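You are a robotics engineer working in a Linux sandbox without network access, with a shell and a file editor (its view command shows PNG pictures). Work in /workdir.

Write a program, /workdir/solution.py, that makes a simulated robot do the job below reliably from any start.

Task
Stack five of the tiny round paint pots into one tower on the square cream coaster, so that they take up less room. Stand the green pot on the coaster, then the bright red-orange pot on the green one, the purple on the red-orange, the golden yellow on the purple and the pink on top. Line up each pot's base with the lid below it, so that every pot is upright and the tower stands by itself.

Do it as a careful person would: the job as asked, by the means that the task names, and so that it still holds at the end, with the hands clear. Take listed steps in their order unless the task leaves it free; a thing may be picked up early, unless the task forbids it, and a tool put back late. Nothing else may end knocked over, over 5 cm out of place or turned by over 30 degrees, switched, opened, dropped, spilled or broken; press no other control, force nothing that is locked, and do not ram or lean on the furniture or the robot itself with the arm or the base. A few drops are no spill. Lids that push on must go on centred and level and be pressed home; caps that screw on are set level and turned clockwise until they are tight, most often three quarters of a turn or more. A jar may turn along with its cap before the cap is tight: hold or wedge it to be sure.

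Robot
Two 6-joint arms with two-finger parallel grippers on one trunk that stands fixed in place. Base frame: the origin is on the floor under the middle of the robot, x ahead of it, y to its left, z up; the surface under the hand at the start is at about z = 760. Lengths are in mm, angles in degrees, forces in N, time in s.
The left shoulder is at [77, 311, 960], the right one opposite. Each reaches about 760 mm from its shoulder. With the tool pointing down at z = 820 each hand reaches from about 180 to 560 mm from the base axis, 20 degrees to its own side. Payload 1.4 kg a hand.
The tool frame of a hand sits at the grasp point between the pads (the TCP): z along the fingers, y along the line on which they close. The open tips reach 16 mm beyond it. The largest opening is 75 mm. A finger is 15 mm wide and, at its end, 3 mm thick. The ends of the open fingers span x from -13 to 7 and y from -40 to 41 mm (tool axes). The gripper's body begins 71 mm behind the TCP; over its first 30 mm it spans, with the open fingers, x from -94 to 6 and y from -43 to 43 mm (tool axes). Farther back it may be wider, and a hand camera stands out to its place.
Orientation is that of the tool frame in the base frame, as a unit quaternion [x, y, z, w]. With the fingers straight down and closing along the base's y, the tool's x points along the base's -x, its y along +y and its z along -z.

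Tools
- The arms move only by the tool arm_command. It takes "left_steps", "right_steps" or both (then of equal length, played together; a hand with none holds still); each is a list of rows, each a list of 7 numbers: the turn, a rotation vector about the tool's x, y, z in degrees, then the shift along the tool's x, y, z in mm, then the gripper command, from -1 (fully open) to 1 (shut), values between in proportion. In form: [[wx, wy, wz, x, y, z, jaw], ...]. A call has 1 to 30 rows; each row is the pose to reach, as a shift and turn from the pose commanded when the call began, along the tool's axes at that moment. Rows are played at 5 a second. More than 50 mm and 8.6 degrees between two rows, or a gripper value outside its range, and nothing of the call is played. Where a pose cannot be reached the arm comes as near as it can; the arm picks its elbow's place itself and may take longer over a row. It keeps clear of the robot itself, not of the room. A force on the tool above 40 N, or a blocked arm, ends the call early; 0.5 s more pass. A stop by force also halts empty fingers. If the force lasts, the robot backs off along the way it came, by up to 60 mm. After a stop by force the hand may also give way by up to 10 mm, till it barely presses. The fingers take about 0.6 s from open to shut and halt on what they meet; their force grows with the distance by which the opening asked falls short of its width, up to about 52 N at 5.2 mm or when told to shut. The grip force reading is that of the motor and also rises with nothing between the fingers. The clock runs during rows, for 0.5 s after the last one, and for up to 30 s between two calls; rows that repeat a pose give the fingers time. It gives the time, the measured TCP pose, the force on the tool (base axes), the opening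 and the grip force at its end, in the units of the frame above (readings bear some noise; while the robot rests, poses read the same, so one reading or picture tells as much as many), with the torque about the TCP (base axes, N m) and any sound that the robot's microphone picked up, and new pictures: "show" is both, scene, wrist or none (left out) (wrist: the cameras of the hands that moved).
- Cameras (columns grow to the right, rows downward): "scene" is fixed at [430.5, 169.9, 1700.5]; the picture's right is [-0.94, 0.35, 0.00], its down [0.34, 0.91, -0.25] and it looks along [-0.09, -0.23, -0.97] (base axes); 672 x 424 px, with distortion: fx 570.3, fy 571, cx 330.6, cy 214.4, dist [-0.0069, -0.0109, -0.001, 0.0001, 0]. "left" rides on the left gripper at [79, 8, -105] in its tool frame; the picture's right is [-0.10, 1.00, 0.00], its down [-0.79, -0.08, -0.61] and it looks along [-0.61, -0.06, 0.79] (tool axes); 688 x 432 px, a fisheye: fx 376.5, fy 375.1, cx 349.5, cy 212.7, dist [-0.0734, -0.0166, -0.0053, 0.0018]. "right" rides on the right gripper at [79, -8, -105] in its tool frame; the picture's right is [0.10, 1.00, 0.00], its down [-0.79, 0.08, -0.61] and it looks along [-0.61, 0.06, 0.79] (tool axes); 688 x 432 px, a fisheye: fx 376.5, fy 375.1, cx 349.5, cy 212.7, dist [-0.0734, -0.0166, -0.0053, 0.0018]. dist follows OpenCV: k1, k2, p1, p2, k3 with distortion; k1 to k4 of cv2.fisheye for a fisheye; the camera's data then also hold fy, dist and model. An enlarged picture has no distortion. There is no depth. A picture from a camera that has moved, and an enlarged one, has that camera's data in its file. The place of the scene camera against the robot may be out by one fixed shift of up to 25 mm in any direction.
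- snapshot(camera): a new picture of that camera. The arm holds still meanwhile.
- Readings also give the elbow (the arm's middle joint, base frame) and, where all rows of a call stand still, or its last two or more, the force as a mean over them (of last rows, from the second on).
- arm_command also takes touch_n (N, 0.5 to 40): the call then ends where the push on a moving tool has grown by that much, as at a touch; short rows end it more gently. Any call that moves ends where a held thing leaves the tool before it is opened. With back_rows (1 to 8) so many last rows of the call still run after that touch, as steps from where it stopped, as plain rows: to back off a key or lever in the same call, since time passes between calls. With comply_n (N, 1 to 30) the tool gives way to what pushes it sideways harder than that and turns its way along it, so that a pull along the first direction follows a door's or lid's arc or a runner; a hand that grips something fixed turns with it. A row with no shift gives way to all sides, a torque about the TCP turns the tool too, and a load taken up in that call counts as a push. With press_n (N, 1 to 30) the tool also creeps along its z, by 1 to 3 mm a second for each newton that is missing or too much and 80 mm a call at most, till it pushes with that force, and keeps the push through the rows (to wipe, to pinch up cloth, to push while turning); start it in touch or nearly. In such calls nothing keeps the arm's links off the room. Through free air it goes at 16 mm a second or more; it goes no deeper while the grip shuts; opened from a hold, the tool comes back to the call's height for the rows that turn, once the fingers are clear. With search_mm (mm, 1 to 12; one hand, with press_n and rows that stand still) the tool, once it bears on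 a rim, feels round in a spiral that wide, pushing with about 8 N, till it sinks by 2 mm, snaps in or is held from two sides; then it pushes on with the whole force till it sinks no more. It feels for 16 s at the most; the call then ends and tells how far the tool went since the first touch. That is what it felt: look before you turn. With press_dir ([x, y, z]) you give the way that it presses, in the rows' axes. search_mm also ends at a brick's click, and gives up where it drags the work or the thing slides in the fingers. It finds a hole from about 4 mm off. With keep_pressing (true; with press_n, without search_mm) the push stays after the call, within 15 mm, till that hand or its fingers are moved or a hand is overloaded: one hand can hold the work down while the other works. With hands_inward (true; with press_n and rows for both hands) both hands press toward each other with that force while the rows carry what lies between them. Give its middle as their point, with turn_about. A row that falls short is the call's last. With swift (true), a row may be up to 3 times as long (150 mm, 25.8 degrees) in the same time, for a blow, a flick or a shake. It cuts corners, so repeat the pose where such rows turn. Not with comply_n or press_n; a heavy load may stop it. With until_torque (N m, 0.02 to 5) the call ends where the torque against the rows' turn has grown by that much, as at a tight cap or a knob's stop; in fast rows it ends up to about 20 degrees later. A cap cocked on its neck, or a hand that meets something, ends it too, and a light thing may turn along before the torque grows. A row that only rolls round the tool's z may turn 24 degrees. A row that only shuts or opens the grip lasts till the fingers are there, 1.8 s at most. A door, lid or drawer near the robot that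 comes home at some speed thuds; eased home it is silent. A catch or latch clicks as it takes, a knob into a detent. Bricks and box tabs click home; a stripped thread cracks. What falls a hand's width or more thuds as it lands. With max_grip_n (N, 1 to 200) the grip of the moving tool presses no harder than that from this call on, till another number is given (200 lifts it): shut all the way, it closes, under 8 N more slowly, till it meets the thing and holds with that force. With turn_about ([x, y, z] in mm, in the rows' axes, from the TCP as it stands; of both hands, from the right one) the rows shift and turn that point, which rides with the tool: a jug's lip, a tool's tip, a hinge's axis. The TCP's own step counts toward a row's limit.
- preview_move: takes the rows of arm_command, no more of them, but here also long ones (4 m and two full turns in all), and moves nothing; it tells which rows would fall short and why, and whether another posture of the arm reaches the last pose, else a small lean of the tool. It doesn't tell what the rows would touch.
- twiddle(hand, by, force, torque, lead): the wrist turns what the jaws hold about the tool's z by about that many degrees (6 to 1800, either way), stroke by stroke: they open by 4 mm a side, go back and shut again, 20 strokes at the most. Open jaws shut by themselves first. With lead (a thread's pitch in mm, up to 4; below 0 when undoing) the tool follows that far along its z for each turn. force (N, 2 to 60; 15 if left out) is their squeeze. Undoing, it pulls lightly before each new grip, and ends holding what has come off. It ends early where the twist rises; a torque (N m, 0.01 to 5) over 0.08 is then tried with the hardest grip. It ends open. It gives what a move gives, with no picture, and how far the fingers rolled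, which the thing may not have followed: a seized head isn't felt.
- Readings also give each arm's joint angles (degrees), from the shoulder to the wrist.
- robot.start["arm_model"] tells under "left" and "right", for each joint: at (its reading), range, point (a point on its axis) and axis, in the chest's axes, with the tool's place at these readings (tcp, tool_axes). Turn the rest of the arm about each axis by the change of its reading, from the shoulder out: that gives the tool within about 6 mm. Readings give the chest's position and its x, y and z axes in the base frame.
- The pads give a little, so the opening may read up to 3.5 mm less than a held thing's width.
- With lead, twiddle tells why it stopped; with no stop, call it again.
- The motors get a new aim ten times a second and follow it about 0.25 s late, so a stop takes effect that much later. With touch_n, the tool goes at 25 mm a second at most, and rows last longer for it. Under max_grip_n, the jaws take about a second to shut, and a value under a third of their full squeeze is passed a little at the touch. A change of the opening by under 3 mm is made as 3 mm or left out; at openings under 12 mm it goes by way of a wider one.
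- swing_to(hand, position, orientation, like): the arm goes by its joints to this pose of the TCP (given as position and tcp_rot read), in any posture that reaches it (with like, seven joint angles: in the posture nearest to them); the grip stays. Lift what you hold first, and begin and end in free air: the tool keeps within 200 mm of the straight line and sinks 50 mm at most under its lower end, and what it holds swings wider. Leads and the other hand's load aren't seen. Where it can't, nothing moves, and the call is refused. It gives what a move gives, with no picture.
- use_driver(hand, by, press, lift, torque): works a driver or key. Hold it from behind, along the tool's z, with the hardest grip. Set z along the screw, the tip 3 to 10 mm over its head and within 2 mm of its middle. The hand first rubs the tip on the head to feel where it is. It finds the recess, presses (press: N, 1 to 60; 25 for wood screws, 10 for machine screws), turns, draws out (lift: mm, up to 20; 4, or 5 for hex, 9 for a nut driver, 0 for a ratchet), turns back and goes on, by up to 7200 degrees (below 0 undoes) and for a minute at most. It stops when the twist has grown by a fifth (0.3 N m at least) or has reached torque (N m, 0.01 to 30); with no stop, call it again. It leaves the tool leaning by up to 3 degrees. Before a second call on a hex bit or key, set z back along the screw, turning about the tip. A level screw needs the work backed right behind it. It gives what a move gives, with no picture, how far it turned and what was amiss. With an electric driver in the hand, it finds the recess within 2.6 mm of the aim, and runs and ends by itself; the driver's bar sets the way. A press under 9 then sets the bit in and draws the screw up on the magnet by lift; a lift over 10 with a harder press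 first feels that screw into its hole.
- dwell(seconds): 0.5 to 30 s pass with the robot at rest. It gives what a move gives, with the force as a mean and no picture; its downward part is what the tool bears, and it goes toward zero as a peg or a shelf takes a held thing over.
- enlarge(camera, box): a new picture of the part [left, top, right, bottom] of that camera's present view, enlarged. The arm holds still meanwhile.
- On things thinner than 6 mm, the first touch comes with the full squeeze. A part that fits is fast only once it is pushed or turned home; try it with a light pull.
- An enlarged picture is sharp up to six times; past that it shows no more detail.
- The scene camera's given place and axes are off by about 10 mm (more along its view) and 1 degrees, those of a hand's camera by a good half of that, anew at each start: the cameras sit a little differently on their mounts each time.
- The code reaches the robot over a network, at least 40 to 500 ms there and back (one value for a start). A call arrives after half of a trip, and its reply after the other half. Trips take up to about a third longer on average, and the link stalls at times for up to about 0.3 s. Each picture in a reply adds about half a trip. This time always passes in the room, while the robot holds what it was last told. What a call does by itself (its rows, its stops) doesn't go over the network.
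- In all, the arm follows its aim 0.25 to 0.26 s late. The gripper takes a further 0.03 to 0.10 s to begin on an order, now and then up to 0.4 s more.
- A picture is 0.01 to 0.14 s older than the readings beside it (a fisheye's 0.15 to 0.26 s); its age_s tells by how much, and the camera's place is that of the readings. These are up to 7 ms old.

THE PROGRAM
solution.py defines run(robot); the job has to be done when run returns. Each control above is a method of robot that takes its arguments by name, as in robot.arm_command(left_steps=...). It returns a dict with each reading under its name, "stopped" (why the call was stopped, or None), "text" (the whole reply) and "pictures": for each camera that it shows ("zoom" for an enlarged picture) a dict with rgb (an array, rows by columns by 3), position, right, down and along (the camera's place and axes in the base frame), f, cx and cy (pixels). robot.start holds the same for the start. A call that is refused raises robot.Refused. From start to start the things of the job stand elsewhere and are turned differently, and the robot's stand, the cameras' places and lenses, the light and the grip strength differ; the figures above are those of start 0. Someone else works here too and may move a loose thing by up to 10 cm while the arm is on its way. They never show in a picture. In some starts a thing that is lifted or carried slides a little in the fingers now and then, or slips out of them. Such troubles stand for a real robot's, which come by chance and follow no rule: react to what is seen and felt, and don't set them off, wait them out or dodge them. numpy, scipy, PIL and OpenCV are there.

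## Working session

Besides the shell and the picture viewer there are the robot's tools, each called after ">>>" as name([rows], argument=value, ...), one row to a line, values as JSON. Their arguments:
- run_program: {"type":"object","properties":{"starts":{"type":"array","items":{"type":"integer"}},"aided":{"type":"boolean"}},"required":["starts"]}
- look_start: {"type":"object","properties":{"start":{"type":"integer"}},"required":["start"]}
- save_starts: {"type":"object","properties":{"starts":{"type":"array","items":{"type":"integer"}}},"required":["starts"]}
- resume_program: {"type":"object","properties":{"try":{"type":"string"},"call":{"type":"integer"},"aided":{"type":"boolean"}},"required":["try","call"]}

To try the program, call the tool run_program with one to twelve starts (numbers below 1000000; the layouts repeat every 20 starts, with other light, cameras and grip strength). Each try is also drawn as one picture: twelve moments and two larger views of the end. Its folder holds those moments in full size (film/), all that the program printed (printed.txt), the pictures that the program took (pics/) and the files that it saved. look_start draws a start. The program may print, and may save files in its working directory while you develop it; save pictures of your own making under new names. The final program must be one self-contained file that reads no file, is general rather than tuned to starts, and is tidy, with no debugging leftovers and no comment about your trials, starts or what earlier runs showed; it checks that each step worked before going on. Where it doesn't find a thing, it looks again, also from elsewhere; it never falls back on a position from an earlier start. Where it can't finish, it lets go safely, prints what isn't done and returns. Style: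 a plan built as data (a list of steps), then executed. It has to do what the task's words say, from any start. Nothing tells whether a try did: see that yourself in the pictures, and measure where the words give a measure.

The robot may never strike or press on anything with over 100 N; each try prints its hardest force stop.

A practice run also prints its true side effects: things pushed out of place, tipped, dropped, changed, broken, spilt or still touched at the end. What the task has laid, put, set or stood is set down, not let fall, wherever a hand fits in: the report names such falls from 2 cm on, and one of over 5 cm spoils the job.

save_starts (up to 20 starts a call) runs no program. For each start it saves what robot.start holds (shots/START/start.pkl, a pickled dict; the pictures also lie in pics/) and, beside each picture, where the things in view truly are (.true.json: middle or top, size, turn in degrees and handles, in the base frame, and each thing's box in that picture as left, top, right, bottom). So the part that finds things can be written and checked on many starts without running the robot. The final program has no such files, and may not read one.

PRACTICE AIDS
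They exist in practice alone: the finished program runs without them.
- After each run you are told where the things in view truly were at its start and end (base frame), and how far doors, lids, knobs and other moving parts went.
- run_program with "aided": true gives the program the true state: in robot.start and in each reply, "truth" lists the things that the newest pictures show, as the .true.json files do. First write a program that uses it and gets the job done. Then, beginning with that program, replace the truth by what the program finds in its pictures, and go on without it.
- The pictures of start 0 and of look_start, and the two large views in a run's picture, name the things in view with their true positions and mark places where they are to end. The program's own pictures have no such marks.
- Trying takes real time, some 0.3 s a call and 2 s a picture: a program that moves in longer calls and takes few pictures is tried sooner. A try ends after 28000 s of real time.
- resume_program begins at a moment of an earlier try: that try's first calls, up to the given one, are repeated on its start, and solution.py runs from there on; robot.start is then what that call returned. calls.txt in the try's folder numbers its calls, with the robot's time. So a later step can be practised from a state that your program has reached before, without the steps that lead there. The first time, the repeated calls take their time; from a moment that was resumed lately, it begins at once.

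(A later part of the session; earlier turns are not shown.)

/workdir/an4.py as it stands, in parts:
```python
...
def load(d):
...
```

```bash
mkdir -p /workdir/src && cd /workdir && cat > src/a_head.py <<'EOF'
"""Stack five paint pots into one tower on the square coaster.

The joints are soft and their readings are some millimetres out, so the hands are
steered by sight. The scene camera maps the grain of the table; a hand camera finds
its own true pose on that map; and the pale ring round each lid gives the pose of a
pot, standing or held. Lengths are in mm.
"""
from dataclasses import dataclass

import cv2
import numpy as np
from scipy.optimize import least_squares
from scipy.spatial.transform import Rotation

ORDER = ("green", "red-orange", "purple", "yellow", "pink")
HUES = {"green": 125, "red-orange": 13, "purple": 268, "yellow": 34, "pink": 335}

TABLE_Z = 760.0
WORK_AREA = np.array([[190.0, -340.0], [800.0, 340.0]])
COASTER_SIDE, COASTER_HEIGHT = 70.0, 8.0
POT_HEIGHT = 20.0
RING_HEIGHT, RING_RADIUS, RING_TUBE = 19.7, 12.68, 0.82  # the pale ring round a lid

FULL_OPENING = 75.0
FINGER_APEX = np.array([2.0, 1.2, 16.0])  # tool frame; y counts from the inner face
GRIP_POINT = np.array([-3.0, 0.0, 3.0])  # where the lid's middle sits in the tool frame
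UP = np.array([0.0, 0.0, 1.0])


class Trouble(Exception):
    """A step did not work."""


# ---------------------------------------------------------------- geometry

def unit(v):
    return v / np.linalg.norm(v, axis=-1, keepdims=True)


def turn(vector):
    return Rotation.from_rotvec(vector).as_matrix()


def turn_vector(matrix):
    return Rotation.from_matrix(matrix).as_rotvec()


def wrap(angle, period=360.0):
    return (angle + period / 2) % period - period / 2


def lean(normal):
    """Degrees between a direction and the vertical."""
    return float(np.degrees(np.arccos(np.clip(normal[2], -1, 1))))


def turn_onto(a, b):
    """The least rotation that takes the direction a to b."""
    axis = np.cross(a, b)
    size = np.linalg.norm(axis)
    return turn(axis / (size + 1e-12) * np.arctan2(size, a @ b))


def plane_axes(normal):
    return turn_onto(UP, normal).T[:2]


def tool_axes(heading, tilt):
    """A hand with a level closing line, its fingers leaning by tilt toward heading."""
    angles = np.stack(np.broadcast_arrays(heading, 180.0 - np.asarray(tilt)), -1)
    return Rotation.from_euler("ZY", angles, degrees=True).as_matrix()


def apart(a, b):
    """Level distance between two points."""
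    return float(np.hypot(a[0] - b[0], a[1] - b[1]))


def point(xy, z):
    return np.array([xy[0], xy[1], z], float)

EOF
cat > src/b_view.py <<'EOF'

# ---------------------------------------------------------------- pictures

def sample(image, pixels, how=cv2.INTER_LINEAR):
    return cv2.remap(image, np.float32(pixels), None, how, borderMode=cv2.BORDER_REPLICATE)


def blur(image, sigma):
    return cv2.GaussianBlur(image, (0, 0), sigma)


def grey(rgb):
    return cv2.cvtColor(rgb, cv2.COLOR_RGB2GRAY)


def level_grid(corner, shape, step, z):
    column, row = np.meshgrid(np.arange(shape[1]), np.arange(shape[0]))
    return np.stack([corner[0] + column * step, corner[1] + row * step, np.full(row.shape, z)], -1)


class View:
    """A picture with its lens and its pose (axes: right, down and along as columns)."""

    def __init__(self, picture):
        self.rgb = np.ascontiguousarray(picture["rgb"], np.uint8)
        self.size = np.array(self.rgb.shape[1::-1])
        self.focal = np.array([picture["f"], picture.get("fy", picture["f"])], float)
        self.middle = np.array([picture["cx"], picture["cy"]], float)
        self.fisheye = picture.get("model") == "fisheye"
        self.dist = np.array(picture.get("dist", np.zeros(5)), float)
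        told = np.array([picture["right"], picture["down"], picture["along"]]).T
        self.axes = Rotation.from_matrix(told).as_matrix()
        self.place = np.array(picture["position"], float)

    def pixels(self, rays):
        x, y, z = np.moveaxis(rays, -1, 0)
        k = self.dist
        if self.fisheye:
            r = np.hypot(x, y) + 1e-9
            t = np.minimum(np.arctan2(r, z), 1.4)
            s = t * np.polyval([*k[::-1], 1], t * t) / r
            x, y = x * s, y * s
        else:
            x, y = x / np.maximum(z, 1e-3), y / np.maximum(z, 1e-3)
            r = np.minimum(x * x + y * y, 1.5)
            s = np.polyval([k[4], k[1], k[0], 1], r)
            x, y = (x * s + 2 * k[2] * x * y + k[3] * (r + 2 * x * x),
                    y * s + 2 * k[3] * x * y + k[2] * (r + 2 * y * y))
        return np.stack([x, y], -1) * self.focal + self.middle

    def project(self, points):
        return self.pixels((points - self.place) @ self.axes)

    def rays(self, pixels):
        """Unit rays in the camera's own axes."""
        flat = ((np.asarray(pixels, float) - self.middle) / self.focal).reshape(-1, 1, 2)
        undistort = cv2.fisheye.undistortPoints if self.fisheye else cv2.undistortPoints
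        flat = undistort(flat, np.eye(3), self.dist).reshape(-1, 2)
        return unit(np.c_[flat, np.ones(len(flat))])

    def holds(self, pixels, edge=2):
        inside = np.all((pixels > edge) & (pixels < self.size - 1 - edge), -1)
        if self.fisheye:
            inside &= np.linalg.norm((pixels - self.middle) / self.focal, axis=-1) < 0.88
        return inside

    def flatten(self, centre, normal, span, step):
        """A square of a plane as seen face on: its picture, its points and which are in view."""
        a, b = plane_axes(normal)
        t = np.arange(-span, span + step / 2, step)
        points = centre + t[None, :, None] * a + t[:, None, None] * b
        pixels = self.project(points)
        fineness = step * self.focal[0] / np.linalg.norm(centre - self.place)
        rgb = blur(self.rgb, 0.4 * fineness) if fineness > 1.5 else self.rgb
        return sample(rgb, pixels), points, self.holds(pixels)

    def box_round(self, centre, radius):
        """The square of this picture that shows a ball, kept within the picture."""
        half = np.clip(self.focal[0] * radius / np.linalg.norm(centre - self.place), 55, 200)
        u, v = np.clip(self.project(centre), half, self.size - half)
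        return [int(u - half), int(v - half), int(u + half), int(v + half)]


def grain(image, valid, step):
    """The speckle of a top view, with light and shade taken out."""
    weight = np.float32(valid)

    def mean(values, mm):
        return blur(values * weight, mm / step) / (blur(weight, mm / step) + 1e-3)

    light = np.log(np.float32(image) + 12)
    speckle = mean(light, 0.6) - mean(light, 4.0)
    return speckle / np.sqrt(np.abs(mean(speckle**2, 6.0)) + 4e-4) * weight


class TableMap:
    """The table's speckle seen from above. Its frame is the one that all places are kept in."""

    def __init__(self, views):
        self.step = 0.5
        self.corner = WORK_AREA[0] - 70
        shape = tuple(((WORK_AREA[1] + 70 - self.corner) / self.step).astype(int)[::-1])
        self.speckle = np.zeros(shape, np.float32)
        self.known = np.zeros(shape, bool)
        for view in views:
            self.extend(view)

    def _top_view(self, view, points, step):
        pixels = view.project(points)
        coarseness = np.sum((points - view.place)**2, -1) / (view.place[2] - TABLE_Z) / view.focal[0]
        valid = view.holds(pixels) & (coarseness < 2.3)
        image = grey(view.rgb)
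        if view.fisheye:
            valid &= sample(blur(view.rgb.max(2), 4), pixels) > 45
            image = blur(image, 0.8 * step)
        return grain(sample(image, pixels, cv2.INTER_CUBIC), valid, step), pixels, valid

    def extend(self, view):
        """Add what a view shows of the parts not mapped yet."""
        points = level_grid(self.corner, self.known.shape, self.step, TABLE_Z)
        speckle, _, valid = self._top_view(view, points, self.step)
        self.speckle = np.where(self.known, self.speckle, speckle)
        self.known |= valid

    def rescale(self, factor):
        """Stretch the map about its middle; returns the function that moves places along."""
        middle = point(WORK_AREA.mean(0), TABLE_Z)
        self.corner = middle[:2] + factor * (self.corner - middle[:2])
        self.step *= factor
        return lambda place: middle + factor * (place - middle)

    def _matches(self, view, skip, patch, search):
        """Pixels of a view and the table points whose surroundings look the same."""
        step = self.step * skip
        reach = np.clip(3 * (view.place[2] - TABLE_Z), 220, 340)
        first = np.maximum(0, (view.place[:2] - reach - self.corner) / self.step).astype(int)
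        last = np.maximum(0, (view.place[:2] + reach - self.corner) / self.step).astype(int)
        part = self.speckle[first[1]:last[1], first[0]:last[0]]
        half, slack = int(patch / step), int(np.ceil(search / step))
        rim = half + slack
        pixels, places = [], []
        if min(part.shape) > (2 * rim + 4) * skip:
            part = np.ascontiguousarray(blur(part, 0.4 * skip)[::skip, ::skip])
            points = level_grid(self.corner + first * self.step, part.shape, step, TABLE_Z)
            seen, source, valid = self._top_view(view, points, step)
            whole = cv2.erode(np.uint8(valid), np.ones((2 * half - 1,) * 2, np.uint8))
            stride = max(3, int(np.sqrt(whole.sum() / 450)))
            for i, j in np.argwhere(whole[rim:-rim - 1:stride, rim:-rim - 1:stride]) * stride + rim:
                fit = cv2.matchTemplate(part[i - rim:i + rim + 1, j - rim:j + rim + 1],
                                        seen[i - half:i + half + 1, j - half:j + half + 1],
                                        cv2.TM_CCOEFF_NORMED)
                _, best, _, (x, y) = cv2.minMaxLoc(fit)
                if best > 0.4 and 0 < x < 2 * slack and 0 < y < 2 * slack:
                    before, after = fit[[y, y - 1], [x - 1, x]], fit[[y, y + 1], [x + 1, x]]
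                    peak = np.array([x, y]) + (after - before) / (2 * (2 * best - before - after) + 1e-9)
                    pixels.append(source[i, j])
                    places.append(points[i, j] + point((peak - slack) * step, 0))
        return np.reshape(pixels, (-1, 2)), np.reshape(places, (-1, 3))

    def _align(self, view, skip, patch, search, tolerance):
        """Move a view's pose onto the map; returns the matches that agree with it."""
        pixels, places = self._matches(view, skip, patch, search)
        if len(pixels) < 15:
            return pixels[:0], places[:0]
        rays = view.rays(pixels)
        _, agree = cv2.findHomography(places[:, :2] - places[:, :2].mean(0), rays[:, :2] / rays[:, 2:],
                                      cv2.RANSAC, tolerance, maxIters=4000)
        if agree is None or agree.sum() < 12:
            return pixels[:0], places[:0]
        agree = agree.ravel() > 0

        def miss(x):
            told = rays @ (turn(x[:3] / 100) @ view.axes).T
            return (unit(places - view.place - x[3:]) - told) * view.focal[0]

        x = least_squares(lambda x: miss(x)[agree].ravel(), np.zeros(6), loss="soft_l1", f_scale=0.3).x
        if np.linalg.norm(x[:3]) > 25 or np.linalg.norm(x[3:]) > 70:
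            return pixels[:0], places[:0]
        good = np.linalg.norm(miss(x), axis=1) < 1.2
        view.axes, view.place = turn(x[:3] / 100) @ view.axes, view.place + x[3:]
        return pixels[good], places[good]

    def locate(self, view):
        """Correct a hand camera's pose. Returns the matches used, or None if it is lost."""
        axes, place = view.axes, view.place
        for search, nudge in ((14, (0, 0)), (45, (0, 0)), (45, (5, 0)), (45, (-5, 0)), (45, (0, 5)), (45, (0, -5))):
            view.axes, view.place = turn(np.radians([*nudge, 0])) @ axes, place
            self._align(view, 2, 12, search, 0.02)
            if len(self._align(view, 2, 10, 6, 0.008)[0]) < 40:
                continue
            pixels, places = self._align(view, 1, 8, 1.5, 0.004)
            if len(pixels) >= 60:
                return pixels, places
        view.axes, view.place = axes, place
        return None


def scene_camera_turn(scene_place, sightings):
    """The turn of the scene camera that makes its map agree best with hand-camera views."""
    def miss(x):
        misses = []
        for (view, pixels, places), move in zip(sightings, x[2:].reshape(-1, 6)):
            rays = (places - scene_place) @ turn([x[0] / 100, x[1] / 100, 0]).T
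            true = scene_place + rays * (TABLE_Z - scene_place[2]) / rays[:, 2:]
            seen = (true - view.place - move[3:]) @ turn(move[:3] / 100) @ view.axes
            misses.append((view.pixels(seen) - pixels).ravel())
        return np.concatenate(misses)

    x = least_squares(miss, np.zeros(2 + 6 * len(sightings)), loss="soft_l1", f_scale=0.2).x
    return turn([x[0] / 100, x[1] / 100, 0])

EOF
cat > src/c_things.py <<'EOF'

# ---------------------------------------------------------------- finding things

@dataclass
class Lid:
    """The middle of a lid's ring, its normal and the direction in which its hinge lies."""
    centre: np.ndarray
    normal: np.ndarray
    hinge: np.ndarray = None
    quality: float = 0.0

    @property
    def base(self):
        return self.centre - RING_HEIGHT * self.normal


def paleness(rgb):
    return np.log(np.float32(rgb.min(-1)) + 20)


def edge_directions(image, step, softness):
    gy, gx = np.gradient(blur(image, max(softness / step, 0.5)), step)
    size = np.hypot(gx, gy) + 0.06
    return gx / size, gy / size


def kernel_grid(radius, step):
    t = np.arange(-int(radius / step), int(radius / step) + 1) * step
    return np.meshgrid(t, t)


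def lid_colour(view, centre, normal):
    """Which pot's paint shows inside a ring: None if it is washed out or no such paint."""
    rgb, points, _ = view.flatten(centre, normal, 9, 0.5)
    hsv = cv2.cvtColor(np.float32(rgb) / 255, cv2.COLOR_RGB2HSV)
    hsv = hsv[np.linalg.norm(points - centre, axis=-1) < 9]
    paint = hsv[hsv[:, 1] > 0.27]
    if len(paint) < 0.3 * len(hsv):
        return None
    hue = np.degrees(np.angle(np.exp(1j * np.radians(paint[:, 0])).mean()))
    name = min(HUES, key=lambda name: abs(wrap(hue - HUES[name])))
    return name if abs(wrap(hue - HUES[name])) < 35 else None


def ring_candidates(view, centre, normal, span, step):
    """Places in a plane that look like the inner edge of a lid's ring, best first."""
    rgb, points, valid = view.flatten(centre, normal, span + 14, step)
    sight = view.place - centre
    slant = plane_axes(normal) @ sight / (sight @ normal)
    x, y = kernel_grid(14, step)
    r = np.hypot(x, y) + 1e-6
    edge = RING_RADIUS - RING_TUBE * np.minimum(np.hypot(1, (x * slant[0] + y * slant[1]) / r), 3)
    weight = np.exp(-0.5 * ((r - edge) / max(0.3, 0.6 * step))**2)
    weight /= weight.sum() * r
    gx, gy = edge_directions(paleness(rgb), step, 0.3)
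    score = cv2.filter2D(gx * valid, -1, weight * x) + cv2.filter2D(gy * valid, -1, weight * y)
    peaks = (score > 0.4) & (score == cv2.dilate(score, np.ones((int(12 / step),) * 2, np.uint8)))
    return sorted(zip(score[peaks], points[peaks]), key=lambda found: -found[0])


def fit_ring(view, lid, freedom):
    """Fit both edges of a lid's ring. Freedom 2: in its plane; 3: also in depth; 5: also its normal."""
    pale = paleness(blur(view.rgb, 0.7))
    angle = np.tile(np.linspace(0, 2 * np.pi, 120, endpoint=False), 2)
    side = np.repeat([-1.0, 1.0], 120)
    centre, normal = lid.centre, lid.normal
    for span in (0.9, 0.6, 0.45, 0.35):
        a, b = plane_axes(normal)
        outward = np.outer(np.cos(angle), a) + np.outer(np.sin(angle), b)
        sight = centre + RING_RADIUS * outward - view.place
        stretch = np.hypot(1, np.sum(sight * outward, 1) / (sight @ normal))
        t = np.arange(-span - 0.1, span + 0.11, 0.025)
        radii = RING_RADIUS + stretch[:, None] * (side[:, None] * RING_TUBE + t)
        pixels = view.project(centre + outward[:, None] * radii[..., None])
        profile = cv2.GaussianBlur(sample(pale, pixels), (13, 1), 2)
        slope = -side[:, None] * np.gradient(profile, 0.025, axis=1)
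        best = slope.argmax(1)
        pixels = pixels[np.arange(len(best)), best]
        found = (best > 3) & (best < len(t) - 4) & (slope.max(1) > 0.3) & view.holds(pixels)
        if found.sum() < 40:
            return None
        rays = view.rays(pixels[found]) @ view.axes.T
        along = unit(centre - view.place)

        def pose(x):
            x = np.r_[x, np.zeros(5 - freedom)]
            return centre + x[0] * a + x[1] * b + x[2] * along, unit(normal + (x[3] * a + x[4] * b) / 12)

        def miss(x):
            c, n = pose(x)
            hits = view.place + rays * ((c - view.place) @ n / (rays @ n))[:, None]
            return (np.linalg.norm(hits - c, axis=1) - RING_RADIUS) / stretch[found] - side[found] * RING_TUBE

        fit = least_squares(miss, np.zeros(freedom), loss="cauchy", f_scale=span / 6)
        centre, normal = pose(fit.x)
    return Lid(centre, normal, lid.hinge, np.sum(np.abs(fit.fun) < 0.15) / len(side))


def hinge_direction(view, lid):
    """The hinge is the pale, even flap beside the ring; a smaller tab lies opposite."""
    a, b = plane_axes(lid.normal)
    angle = np.radians(np.arange(0, 360, 3.0))
    outward = (np.outer(np.cos(angle), a) + np.outer(np.sin(angle), b))[:, None]
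    across = np.cross(lid.normal, outward)

    def likeness(near, far, width):
        r, s = (v.reshape(1, -1, 1) for v in np.meshgrid(np.linspace(near, far, 6), np.linspace(-width, width, 9)))
        pale = paleness(sample(view.rgb, view.project(lid.centre + r * outward + s * across)))
        return pale.mean(1) - 2 * pale.std(1)

    score = likeness(14.5, 18.5, 3.2) + 0.6 * np.roll(likeness(14.2, 16.3, 2.8), len(angle) // 2)
    return outward[score.argmax(), 0]


def find_coaster(view, centre, span):
    """The score and the middle of the top of the best smooth cream square in a view, or None."""
    step = 1.0
    rgb, points, valid = view.flatten(point(centre, TABLE_Z + COASTER_HEIGHT), UP, span + 40, step)
    pale = paleness(rgb)
    hsv = cv2.cvtColor(np.float32(blur(rgb, 1)) / 255, cv2.COLOR_RGB2HSV)
    rough = blur(np.abs(pale - blur(pale, 2)), 2)
    cream = np.float32(valid & (rough < 0.025) & (hsv[..., 1] < 0.42) & (hsv[..., 2] > 0.35))
    gx, gy = edge_directions(pale, step, 0.7)
    x, y = kernel_grid(50, step)
    best, place = 0.0, None
    for angle in np.radians(np.arange(0, 90, 4)):
        c, s = np.cos(angle), np.sin(angle)
        u, v = c * x + s * y, c * y - s * x
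        ends = np.exp(-0.5 * (np.abs(u) - COASTER_SIDE / 2)**2) * (np.abs(v) < 30) * -np.sign(u)
        sides = np.exp(-0.5 * (np.abs(v) - COASTER_SIDE / 2)**2) * (np.abs(u) < 30) * -np.sign(v)
        edge = cv2.filter2D(gx * valid, -1, c * ends - s * sides) + cv2.filter2D(gy * valid, -1, s * ends + c * sides)
        inner = np.float32(np.maximum(np.abs(u), np.abs(v)) < 30)
        score = edge / np.sum(np.abs(ends) + np.abs(sides)) * cv2.filter2D(cream, -1, inner / inner.sum())
        if score.max() > best:
            best, place = float(score.max()), points[np.unravel_index(score.argmax(), score.shape)]
    return (best, place) if best > 0.15 else None


def finger_apexes(views):
    """Rays to the tips of both fingers: they alone stay dark in views from several places."""
    brightest = np.max([view.rgb.max(2) for view in views], 0)
    dark = np.uint8(blur(brightest, 1.0) < 0.5 * np.median(brightest))
    dark = cv2.morphologyEx(dark, cv2.MORPH_OPEN, cv2.getStructuringElement(cv2.MORPH_ELLIPSE, (7, 7)))
    count, labels, stats, _ = cv2.connectedComponentsWithStats(dark)
    apexes = []
    for i in 1 + np.argsort(-stats[1:, cv2.CC_STAT_AREA])[:2]:
        rows, columns = np.nonzero(labels == i)
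        if len(rows) > 2500:
            apexes.append([columns[rows < rows.min() + 5].mean(), rows.min()])
    return views[0].rays(sorted(apexes)) if len(apexes) == 2 else None

EOF
cat > src/d_arm.py <<'EOF'

# ---------------------------------------------------------------- arms

class Kinematics:
    """One arm's joints, for many poses at a time."""

    ELBOW = 2
    LEAST_BEND = np.radians(18)

    def __init__(self, start, side):
        model = start["arm_model"][side]
        chest, chest_axes = np.array(start["chest position"]), np.array(start["chest axes"])
        real = np.linalg.norm(model["axis"], axis=1) > 0.5
        self.home = np.radians(model["at"])[real]
        self.limits = np.radians(model["range"])[real].T
        self.limits[0, self.ELBOW] = self.LEAST_BEND
        self.points = np.array(model["point"])[real] @ chest_axes + chest
        self.axes = unit(np.array(model["axis"])[real] @ chest_axes)
        self.tcp = np.array(model["tcp"]) @ chest_axes + chest
        self.tool = Rotation.from_matrix((np.array(model["tool_axes"]) @ chest_axes).T).as_matrix()

    def _chain(self, joints):
        rotation, shift = np.tile(np.eye(3), (len(joints), 1, 1)), np.zeros((len(joints), 3))
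        points, axes = [], []
        for pivot, axis, angle in zip(self.points, self.axes, (joints - self.home).T):
            points.append(rotation @ pivot + shift)
            axes.append(rotation @ axis)
            rotation = rotation @ turn(np.outer(angle, axis))
            shift = points[-1] - rotation @ pivot
        return rotation @ self.tcp + shift, rotation @ self.tool, np.stack(points, 1), np.stack(axes, 1)

    def forward(self, joints):
        return self._chain(np.atleast_2d(joints))[:2]

    def inverse(self, places, axes):
        """Joint angles for poses, and the room to the nearest joint limit (below 0: out of reach)."""
        places, axes = np.reshape(places, (-1, 3)), np.reshape(axes, (-1, 3, 3))
        joints = np.tile(np.radians([0.0, 45, 80, 35, 90, 0]), (len(places), 1))
        outward = places - self.points[0]
        joints[:, 0] = np.arctan2(outward[:, 1], outward[:, 0]) * np.sign(self.axes[0, 2])
        for _ in range(25):
            tcp, tool, pivots, hinges = self._chain(joints)
            miss = np.c_[places - tcp, 200 * turn_vector(axes @ tool.transpose(0, 2, 1))]
            if np.abs(miss).max() < 0.01:
                break
            slopes = np.concatenate([np.cross(hinges, tcp[:, None] - pivots), 200 * hinges], 2)
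            step = np.linalg.solve(slopes @ slopes.transpose(0, 2, 1) + 25 * np.eye(6), slopes @ miss[..., None])[..., 0]
            step *= np.minimum(1, 0.5 / (np.abs(step).max(1, keepdims=True) + 1e-12))
            joints = np.clip(joints + step, *self.limits)
        room = np.degrees(np.minimum(joints - self.limits[0], self.limits[1] - joints).min(1))
        return joints, np.where(np.abs(miss).max(1) < 0.5, room, -1.0)


class Arm:
    """One arm with its gripper and camera. Poses are true ones, in the map's frame."""

    FRICTION = np.radians([0.22, 0.8, 0.5, 0.3, 0.12, 0.25])  # how far each joint trails its aim

    def __init__(self, robot, side):
        self.robot, self.side = robot, side
        self.sign = 1 if side == "left" else -1
        self.model = Kinematics(robot.start, side)
        self.reply = robot.start
        self.aim = self.read()
        self.opening = FULL_OPENING
        self.shift, self.twist = np.zeros(3), np.eye(3)  # from the pose read to the true one
        self.trail = np.array([-self.FRICTION, self.FRICTION])
        camera = View(robot.start["pictures"][side])
        self.mount_place = (camera.place - self.aim[0]) @ self.aim[1]
        self.mount_axes = self.aim[1].T @ camera.axes

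    def reading(self, name):
        return self.reply[f"{self.side}_{name}"]

    def read(self):
        return np.array(self.reading("position"), float), Rotation.from_quat(self.reading("tcp_rot")).as_matrix()

    def pose(self):
        place, axes = self.read()
        return place + self.shift, self.twist @ axes

    def solve(self, places, axes):
        return self.model.inverse(places - self.shift, self.twist.T @ axes)

    def _play(self, path, pace, **options):
        """Send joint angles as rows of at most pace mm; raises Trouble if the arm is stopped."""
        joints = [self.model.inverse(*self.aim)[0][0]]
        for goal in path:
            places, axes = self.model.forward(np.linspace(joints[-1], goal, 9))
            length = np.linalg.norm(np.diff(places, axis=0), axis=1).max() * 8
            angle = np.linalg.norm(turn_vector(axes[1:] @ axes[:-1].transpose(0, 2, 1)), axis=1).max() * 8
            rows = int(max(length / pace, np.degrees(angle) / min(7, pace / 3))) + 1
            joints.extend(np.linspace(joints[-1], goal, rows + 1)[1:])
        places, axes = self.model.forward(np.array(joints[1:]))
        for first in range(0, len(places), 30):
            part = slice(first, first + 30)
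            turns = np.degrees(turn_vector(self.aim[1].T @ axes[part]))
            self._send(np.c_[turns, (places[part] - self.aim[0]) @ self.aim[1]],
                       (places[part][-1], axes[part][-1]), **options)

    def _send(self, rows, aim, **options):
        jaw = np.full(len(rows), 1 - 2 * self.opening / FULL_OPENING)
        self.reply = self.robot.arm_command(**{f"{self.side}_steps": np.c_[rows, jaw].tolist()}, **options)
        self.aim = aim
        if self.reply["stopped"] or "out of reach" in self.reply["text"]:
            self.aim = self.read()
            raise Trouble(f"the {self.side} arm stopped short ({self.reply['stopped'] or 'out of reach'})")

    def travel(self, poses, pace=30):
        """Go through poses, joint by joint, and come to rest."""
        joints, room = self.solve(*(np.array(part) for part in zip(*poses)))
        if room.min() < 0:
            raise Trouble(f"the {self.side} arm cannot reach that far")
        self._play([*joints, joints[-1]], pace)

    def creep(self, place, axes, pace=6):
        """A short, exact move: each joint is aimed beyond its goal by what friction holds back."""
        (goal,), (room,) = self.solve(place, axes)
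        if room < 0:
            raise Trouble(f"the {self.side} arm cannot reach that far")
        now = self.model.inverse(*self.read())[0][0]
        moves = np.abs(goal - now) > 0.08 * self.FRICTION
        way, joint = (goal > now).astype(int), np.arange(6)
        slack = self.trail.mean(0)
        lead = np.where(moves, self.trail[way, joint], slack)
        self._play([now + lead, goal + lead, goal + lead, goal + lead, goal + slack], pace)
        short = goal - self.model.inverse(*self.read())[0][0]
        self.trail[way, joint] += 0.7 * np.clip(short, -self.FRICTION, self.FRICTION) * moves

    def set_jaws(self, opening, rows=4, **options):
        self.opening = opening
        self._send(np.zeros((rows, 6)), self.aim, **options)

    def picture(self):
        """A new view from the hand, posed where the hand is thought to be."""
        view = View(self.robot.snapshot(camera=self.side)["pictures"][self.side])
        place, axes = self.pose()
        view.place, view.axes = place + axes @ self.mount_place, axes @ self.mount_axes
        return view

    def close_up(self, view, box):
        zoom = View(self.robot.enlarge(camera=self.side, box=box)["pictures"]["zoom"])
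        zoom.place, zoom.axes = view.place, view.axes
        return zoom

    def seen_at(self, view):
        """Take the hand's true pose from its located view."""
        axes = view.axes @ self.mount_axes.T
        place, told = self.read()
        self.shift, self.twist = view.place - axes @ self.mount_place - place, axes @ told.T

    def calibrate(self, apex_rays):
        """Find the camera's place on the hand from the rays to both open fingertips."""
        rays = apex_rays @ self.mount_axes.T
        tips = FINGER_APEX + [0, self.reading("grip_width") / 2, 0]
        tips = np.array([tips * [1, -1, 1], tips])
        across = np.eye(3) - rays[:, :, None] * rays[:, None, :]
        place = np.linalg.solve(across.sum(0), np.einsum("nij,nj->i", across, tips))
        believable = np.linalg.norm(place - self.mount_place) < 22
        if believable:
            self.mount_place = place
        return believable

EOF
cat > devwrap.py <<'EOF'


# ---- dev recorder
import pickle as _pk, time as _time, traceback as _tb, builtins as _bi
_real_run = run
_DBG = []
def dbg(*a):
    with open('dbg.txt', 'a') as f:
        with np.printoptions(precision=2, suppress=True, linewidth=220):
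            _bi.print(f'[{len(_DBG) - 1}]', *a, file=f)
class _Rec:
    def __init__(s, r):
        s._r = r; s.Refused = r.Refused; s.start = r.start; s._keep('start', {}, r.start)
    def _keep(s, n, k, o):
        o = dict(o)
        o['pictures'] = {c: {**p, 'rgb': cv2.imencode('.png', np.asarray(p['rgb']), [cv2.IMWRITE_PNG_COMPRESSION, 1])[1]} for c, p in o.get('pictures', {}).items()}
        _DBG.append((n, k, o))
    def __getattr__(s, n):
        f = getattr(s._r, n)
        def g(**k):
            o = f(**k); s._keep(n, k, o); return o
        return g
def run(robot):
    try:
        _real_run(_Rec(robot))
    except Exception:
        dbg(_tb.format_exc()); raise
    finally:
        _pk.dump(_DBG, open('log.pkl', 'wb'))
EOF
cat > an8.py <<'EOF'
import pickle,glob
exec(''.join(open(f).read() for f in sorted(glob.glob('src/[a-d]_*.py'))))
np.set_printoptions(precision=2,suppress=True,linewidth=200)
import time
for d in ['003_start2','003_start3','003_start10','003_start16']:
    L=pickle.load(open(f'runs/{d}/log.pkl','rb'))
    tr={t['name']:t for t in L[5][2]['truth']}
    print(d,[ (n.split()[0],t['centre'][:2]) for n,t in tr.items() if 'size' in t and ('paint' in n or 'coaster' in n)])
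    for i,(n,k,o) in enumerate(L):
        if n=='enlarge' and (k['camera']=='scene' or i in(12,35)):
            v=View(o['pictures']['zoom']); t=time.time()
            r=v.rays([v.size/2])[0]@v.axes.T; c=v.place+r*(779.7-v.place[2])/r[2]
            out=[]
            for s,p in ring_candidates(v,c,UP,230,.5):
                l=Lid(p,UP); h=hinge_direction(v,l)
                out.append(f'{lid_colour(v,p,UP)} {s:.2f} {p[:2].round().astype(int)} h{np.degrees(np.arctan2(h[1],h[0])):.0f}')
            print(' ',i,k['camera'],out,find_coaster(v,c,230),f'{time.time()-t:.1f}')
EOF
python3 an8.py
```

```text
003_start2 [('green', [396.0, 99.0]), ('square', [543.0, -4.0]), ('orange', [587.0, -64.0]), ('purple', [481.0, 85.0]), ('yellow', [368.0, 14.0]), ('pink', [530.0, -120.0]), ('brown', [435.0, -647.0])]
  6 scene ['yellow 0.71 [367   5] h135', 'green 0.63 [394  88] h135'] None 1.2
  7 scene ['pink 0.76 [ 528 -127] h132'] None 1.2
  8 scene ['green 0.64 [394  88] h135', 'yellow 0.44 [366   5] h135', 'yellow 0.43 [491 233] h93'] (0.18677403661151665, array([494.5 ,  48.52, 768.  ])) 1.2
  9 scene ['red-orange 0.67 [584 -71] h132'] (0.3870636533067913, array([539.97, -12.31, 768.  ])) 1.2
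  12 right ['red-orange 0.78 [582 -57] h141', 'yellow 0.70 [362  19] h138', 'purple 0.50 [475  90] h24', 'red-orange 0.47 [555 -66] h96', 'yellow 0.46 [564  23] h-153', 'yellow 0.45 [354   6] h81', 'yellow 0.45 [542  74] h-51', 'yellow 0.41 [ 358 -158] h-177'] (0.6749783405891328, array([537.7 ,   1.83, 768.  ])) 1.2
  35 left ['purple 0.76 [463  89] h135', 'yellow 0.76 [350  16] h132', 'green 0.74 [379 104] h138', 'red-orange 0.51 [550 -49] h-48', 'yellow 0.40 [415 100] h-36'] (0.6303127166901732, array([522.88,  -0.25, 768.  ])) 1.2
003_start3 [('green', [431.0, 134.0]), ('square', [537.0, 35.0]), ('orange', [622.0, -28.0]), ('purple', [516.0, 120.0]), ('yellow', [403.0, 49.0]), ('pink', [566.0, -85.0]), ('brown', [470.0, -612.0])]
  6 scene ['yellow 0.69 [ 494 -356] h21', 'yellow 0.46 [ 615 -427] h-27', 'yellow 0.42 [ 339 -411] h177', 'yellow 0.40 [ 243 -200] h-42', 'yellow 0.40 [ 474 -429] h-174', 'yellow 0.40 [ 413 -402] h-3'] None 1.2
  7 scene ['red-orange 0.86 [633 -13] h132', 'pink 0.78 [578 -69] h-42'] (0.2015280529089903, array([548.03,  50.02, 768.  ])) 1.2
  8 scene ['yellow 0.46 [416  61] h-45'] None 1.2
  9 scene ['green 0.52 [444 145] h138', 'None 0.46 [527 132] h135'] (0.440367869494971, array([549.06,  49.09, 768.  ])) 1.2
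  12 right ['red-orange 0.48 [579 -40] h117', 'red-orange 0.48 [601 -30] h141', 'pink 0.44 [554 -86] h147', 'yellow 0.40 [380  20] h120', 'yellow 0.40 [504 -23] h105'] (0.3550228447556849, array([517.3 ,  27.74, 768.  ])) 1.2
  35 left ['yellow 0.68 [405  38] h135', 'purple 0.54 [526 114] h141', 'yellow 0.48 [572 -75] h27', 'green 0.46 [433 128] h138', 'red-orange 0.45 [357 163] h-69'] (0.37303840916000797, array([548.23,  20.05, 768.  ])) 1.2
003_start10 [('green', [361.0, 64.0]), ('square', [484.0, -30.0]), ('orange', [552.0, -99.0]), ('purple', [445.0, 49.0]), ('yellow', [332.0, -21.0]), ('pink', [495.0, -156.0]), ('brown', [400.0, -682.0])]
  6 scene ['yellow 0.84 [321 -32] h135', 'green 0.78 [349  52] h132', 'purple 0.74 [432  37] h132'] (0.23534565936154642, array([  69.34, -375.64,  768.  ])) 1.1
  7 scene ['red-orange 0.80 [ 537 -109] h138', 'pink 0.78 [ 481 -165] h135'] (0.24997385799488492, array([ 549.56, -300.2 ,  768.  ])) 1.1
  8 scene ['yellow 0.83 [320 -32] h135', 'green 0.79 [349  52] h135', 'purple 0.71 [432  37] h132'] (0.1785942104683743, array([470.96, -41.38, 768.  ])) 1.1
  9 scene [] None 1.1
  12 right ['green 0.71 [370  68] h-45', 'red-orange 0.65 [ 562 -107] h138', 'yellow 0.40 [ 535 -110] h66', 'yellow 0.40 [ 362 -132] h-42'] (0.5101525517129125, array([494.15, -32.96, 768.  ])) 1.1
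  35 left ['green 0.55 [370  37] h135', 'purple 0.54 [463  21] h135', 'yellow 0.43 [503  60] h-72', 'red-orange 0.43 [353 133] h-69'] (0.4461011780877898, array([510.19, -63.68, 768.  ])) 1.2
003_start16 [('green', [431.0, 64.0]), ('square', [506.0, -47.0]), ('orange', [622.0, -99.0]), ('purple', [516.0, 49.0]), ('yellow', [403.0, -21.0]), ('pink', [566.0, -156.0]), ('brown', [470.0, -682.0])]
  6 scene ['purple 0.73 [520  63] h138', 'yellow 0.42 [565  98] h-78'] (0.45851159230337607, array([511.35, -33.3 , 768.  ])) 1.2
  7 scene ['yellow 0.81 [407 -10] h135', 'green 0.61 [434  76] h135', 'red-orange 0.44 [172 -86] h-27'] (0.2244909416516676, array([297.18, 125.45, 768.  ])) 1.2
  8 scene ['red-orange 0.87 [629 -85] h135', 'pink 0.77 [ 572 -143] h135', 'purple 0.74 [520  63] h138', 'yellow 0.53 [ 569 -118] h-120', 'yellow 0.49 [ 762 -355] h-165', 'yellow 0.43 [ 871 -328] h69', 'red-orange 0.42 [ 723 -239] h-24', 'yellow 0.42 [ 919 -345] h-48', 'yellow 0.41 [565  98] h102', 'yellow 0.41 [ 755 -297] h57', 'yellow 0.41 [726 -86] h-108', 'red-orange 0.41 [ 785 -365] h0', 'yellow 0.41 [ 903 -333] h-150', 'yellow 0.41 [ 738 -166] h-9'] (0.4657100720388548, array([511.25, -33.35, 768.  ])) 1.1
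  9 scene ['yellow 0.80 [407  -9] h138', 'yellow 0.42 [ 483 -369] h-162', 'yellow 0.41 [ 405 -183] h-177', 'yellow 0.41 [ 376 -252] h114'] None 1.2
  12 right ['red-orange 0.85 [633 -84] h141', 'purple 0.77 [521  66] h141', 'red-orange 0.52 [610 -93] h-36', 'yellow 0.43 [499  52] h87', 'yellow 0.41 [406 -12] h138', 'yellow 0.40 [554  88] h-72'] (0.6278033076520554, array([512.76, -34.98, 768.  ])) 1.1
  35 left ['purple 0.81 [510  40] h138', 'green 0.79 [425  56] h135', 'yellow 0.55 [396 -29] h135', 'yellow 0.42 [577  41] h-54', 'yellow 0.42 [459  54] h-33'] (0.6532775172192478, array([500.08, -56.85, 768.  ])) 1.2
```

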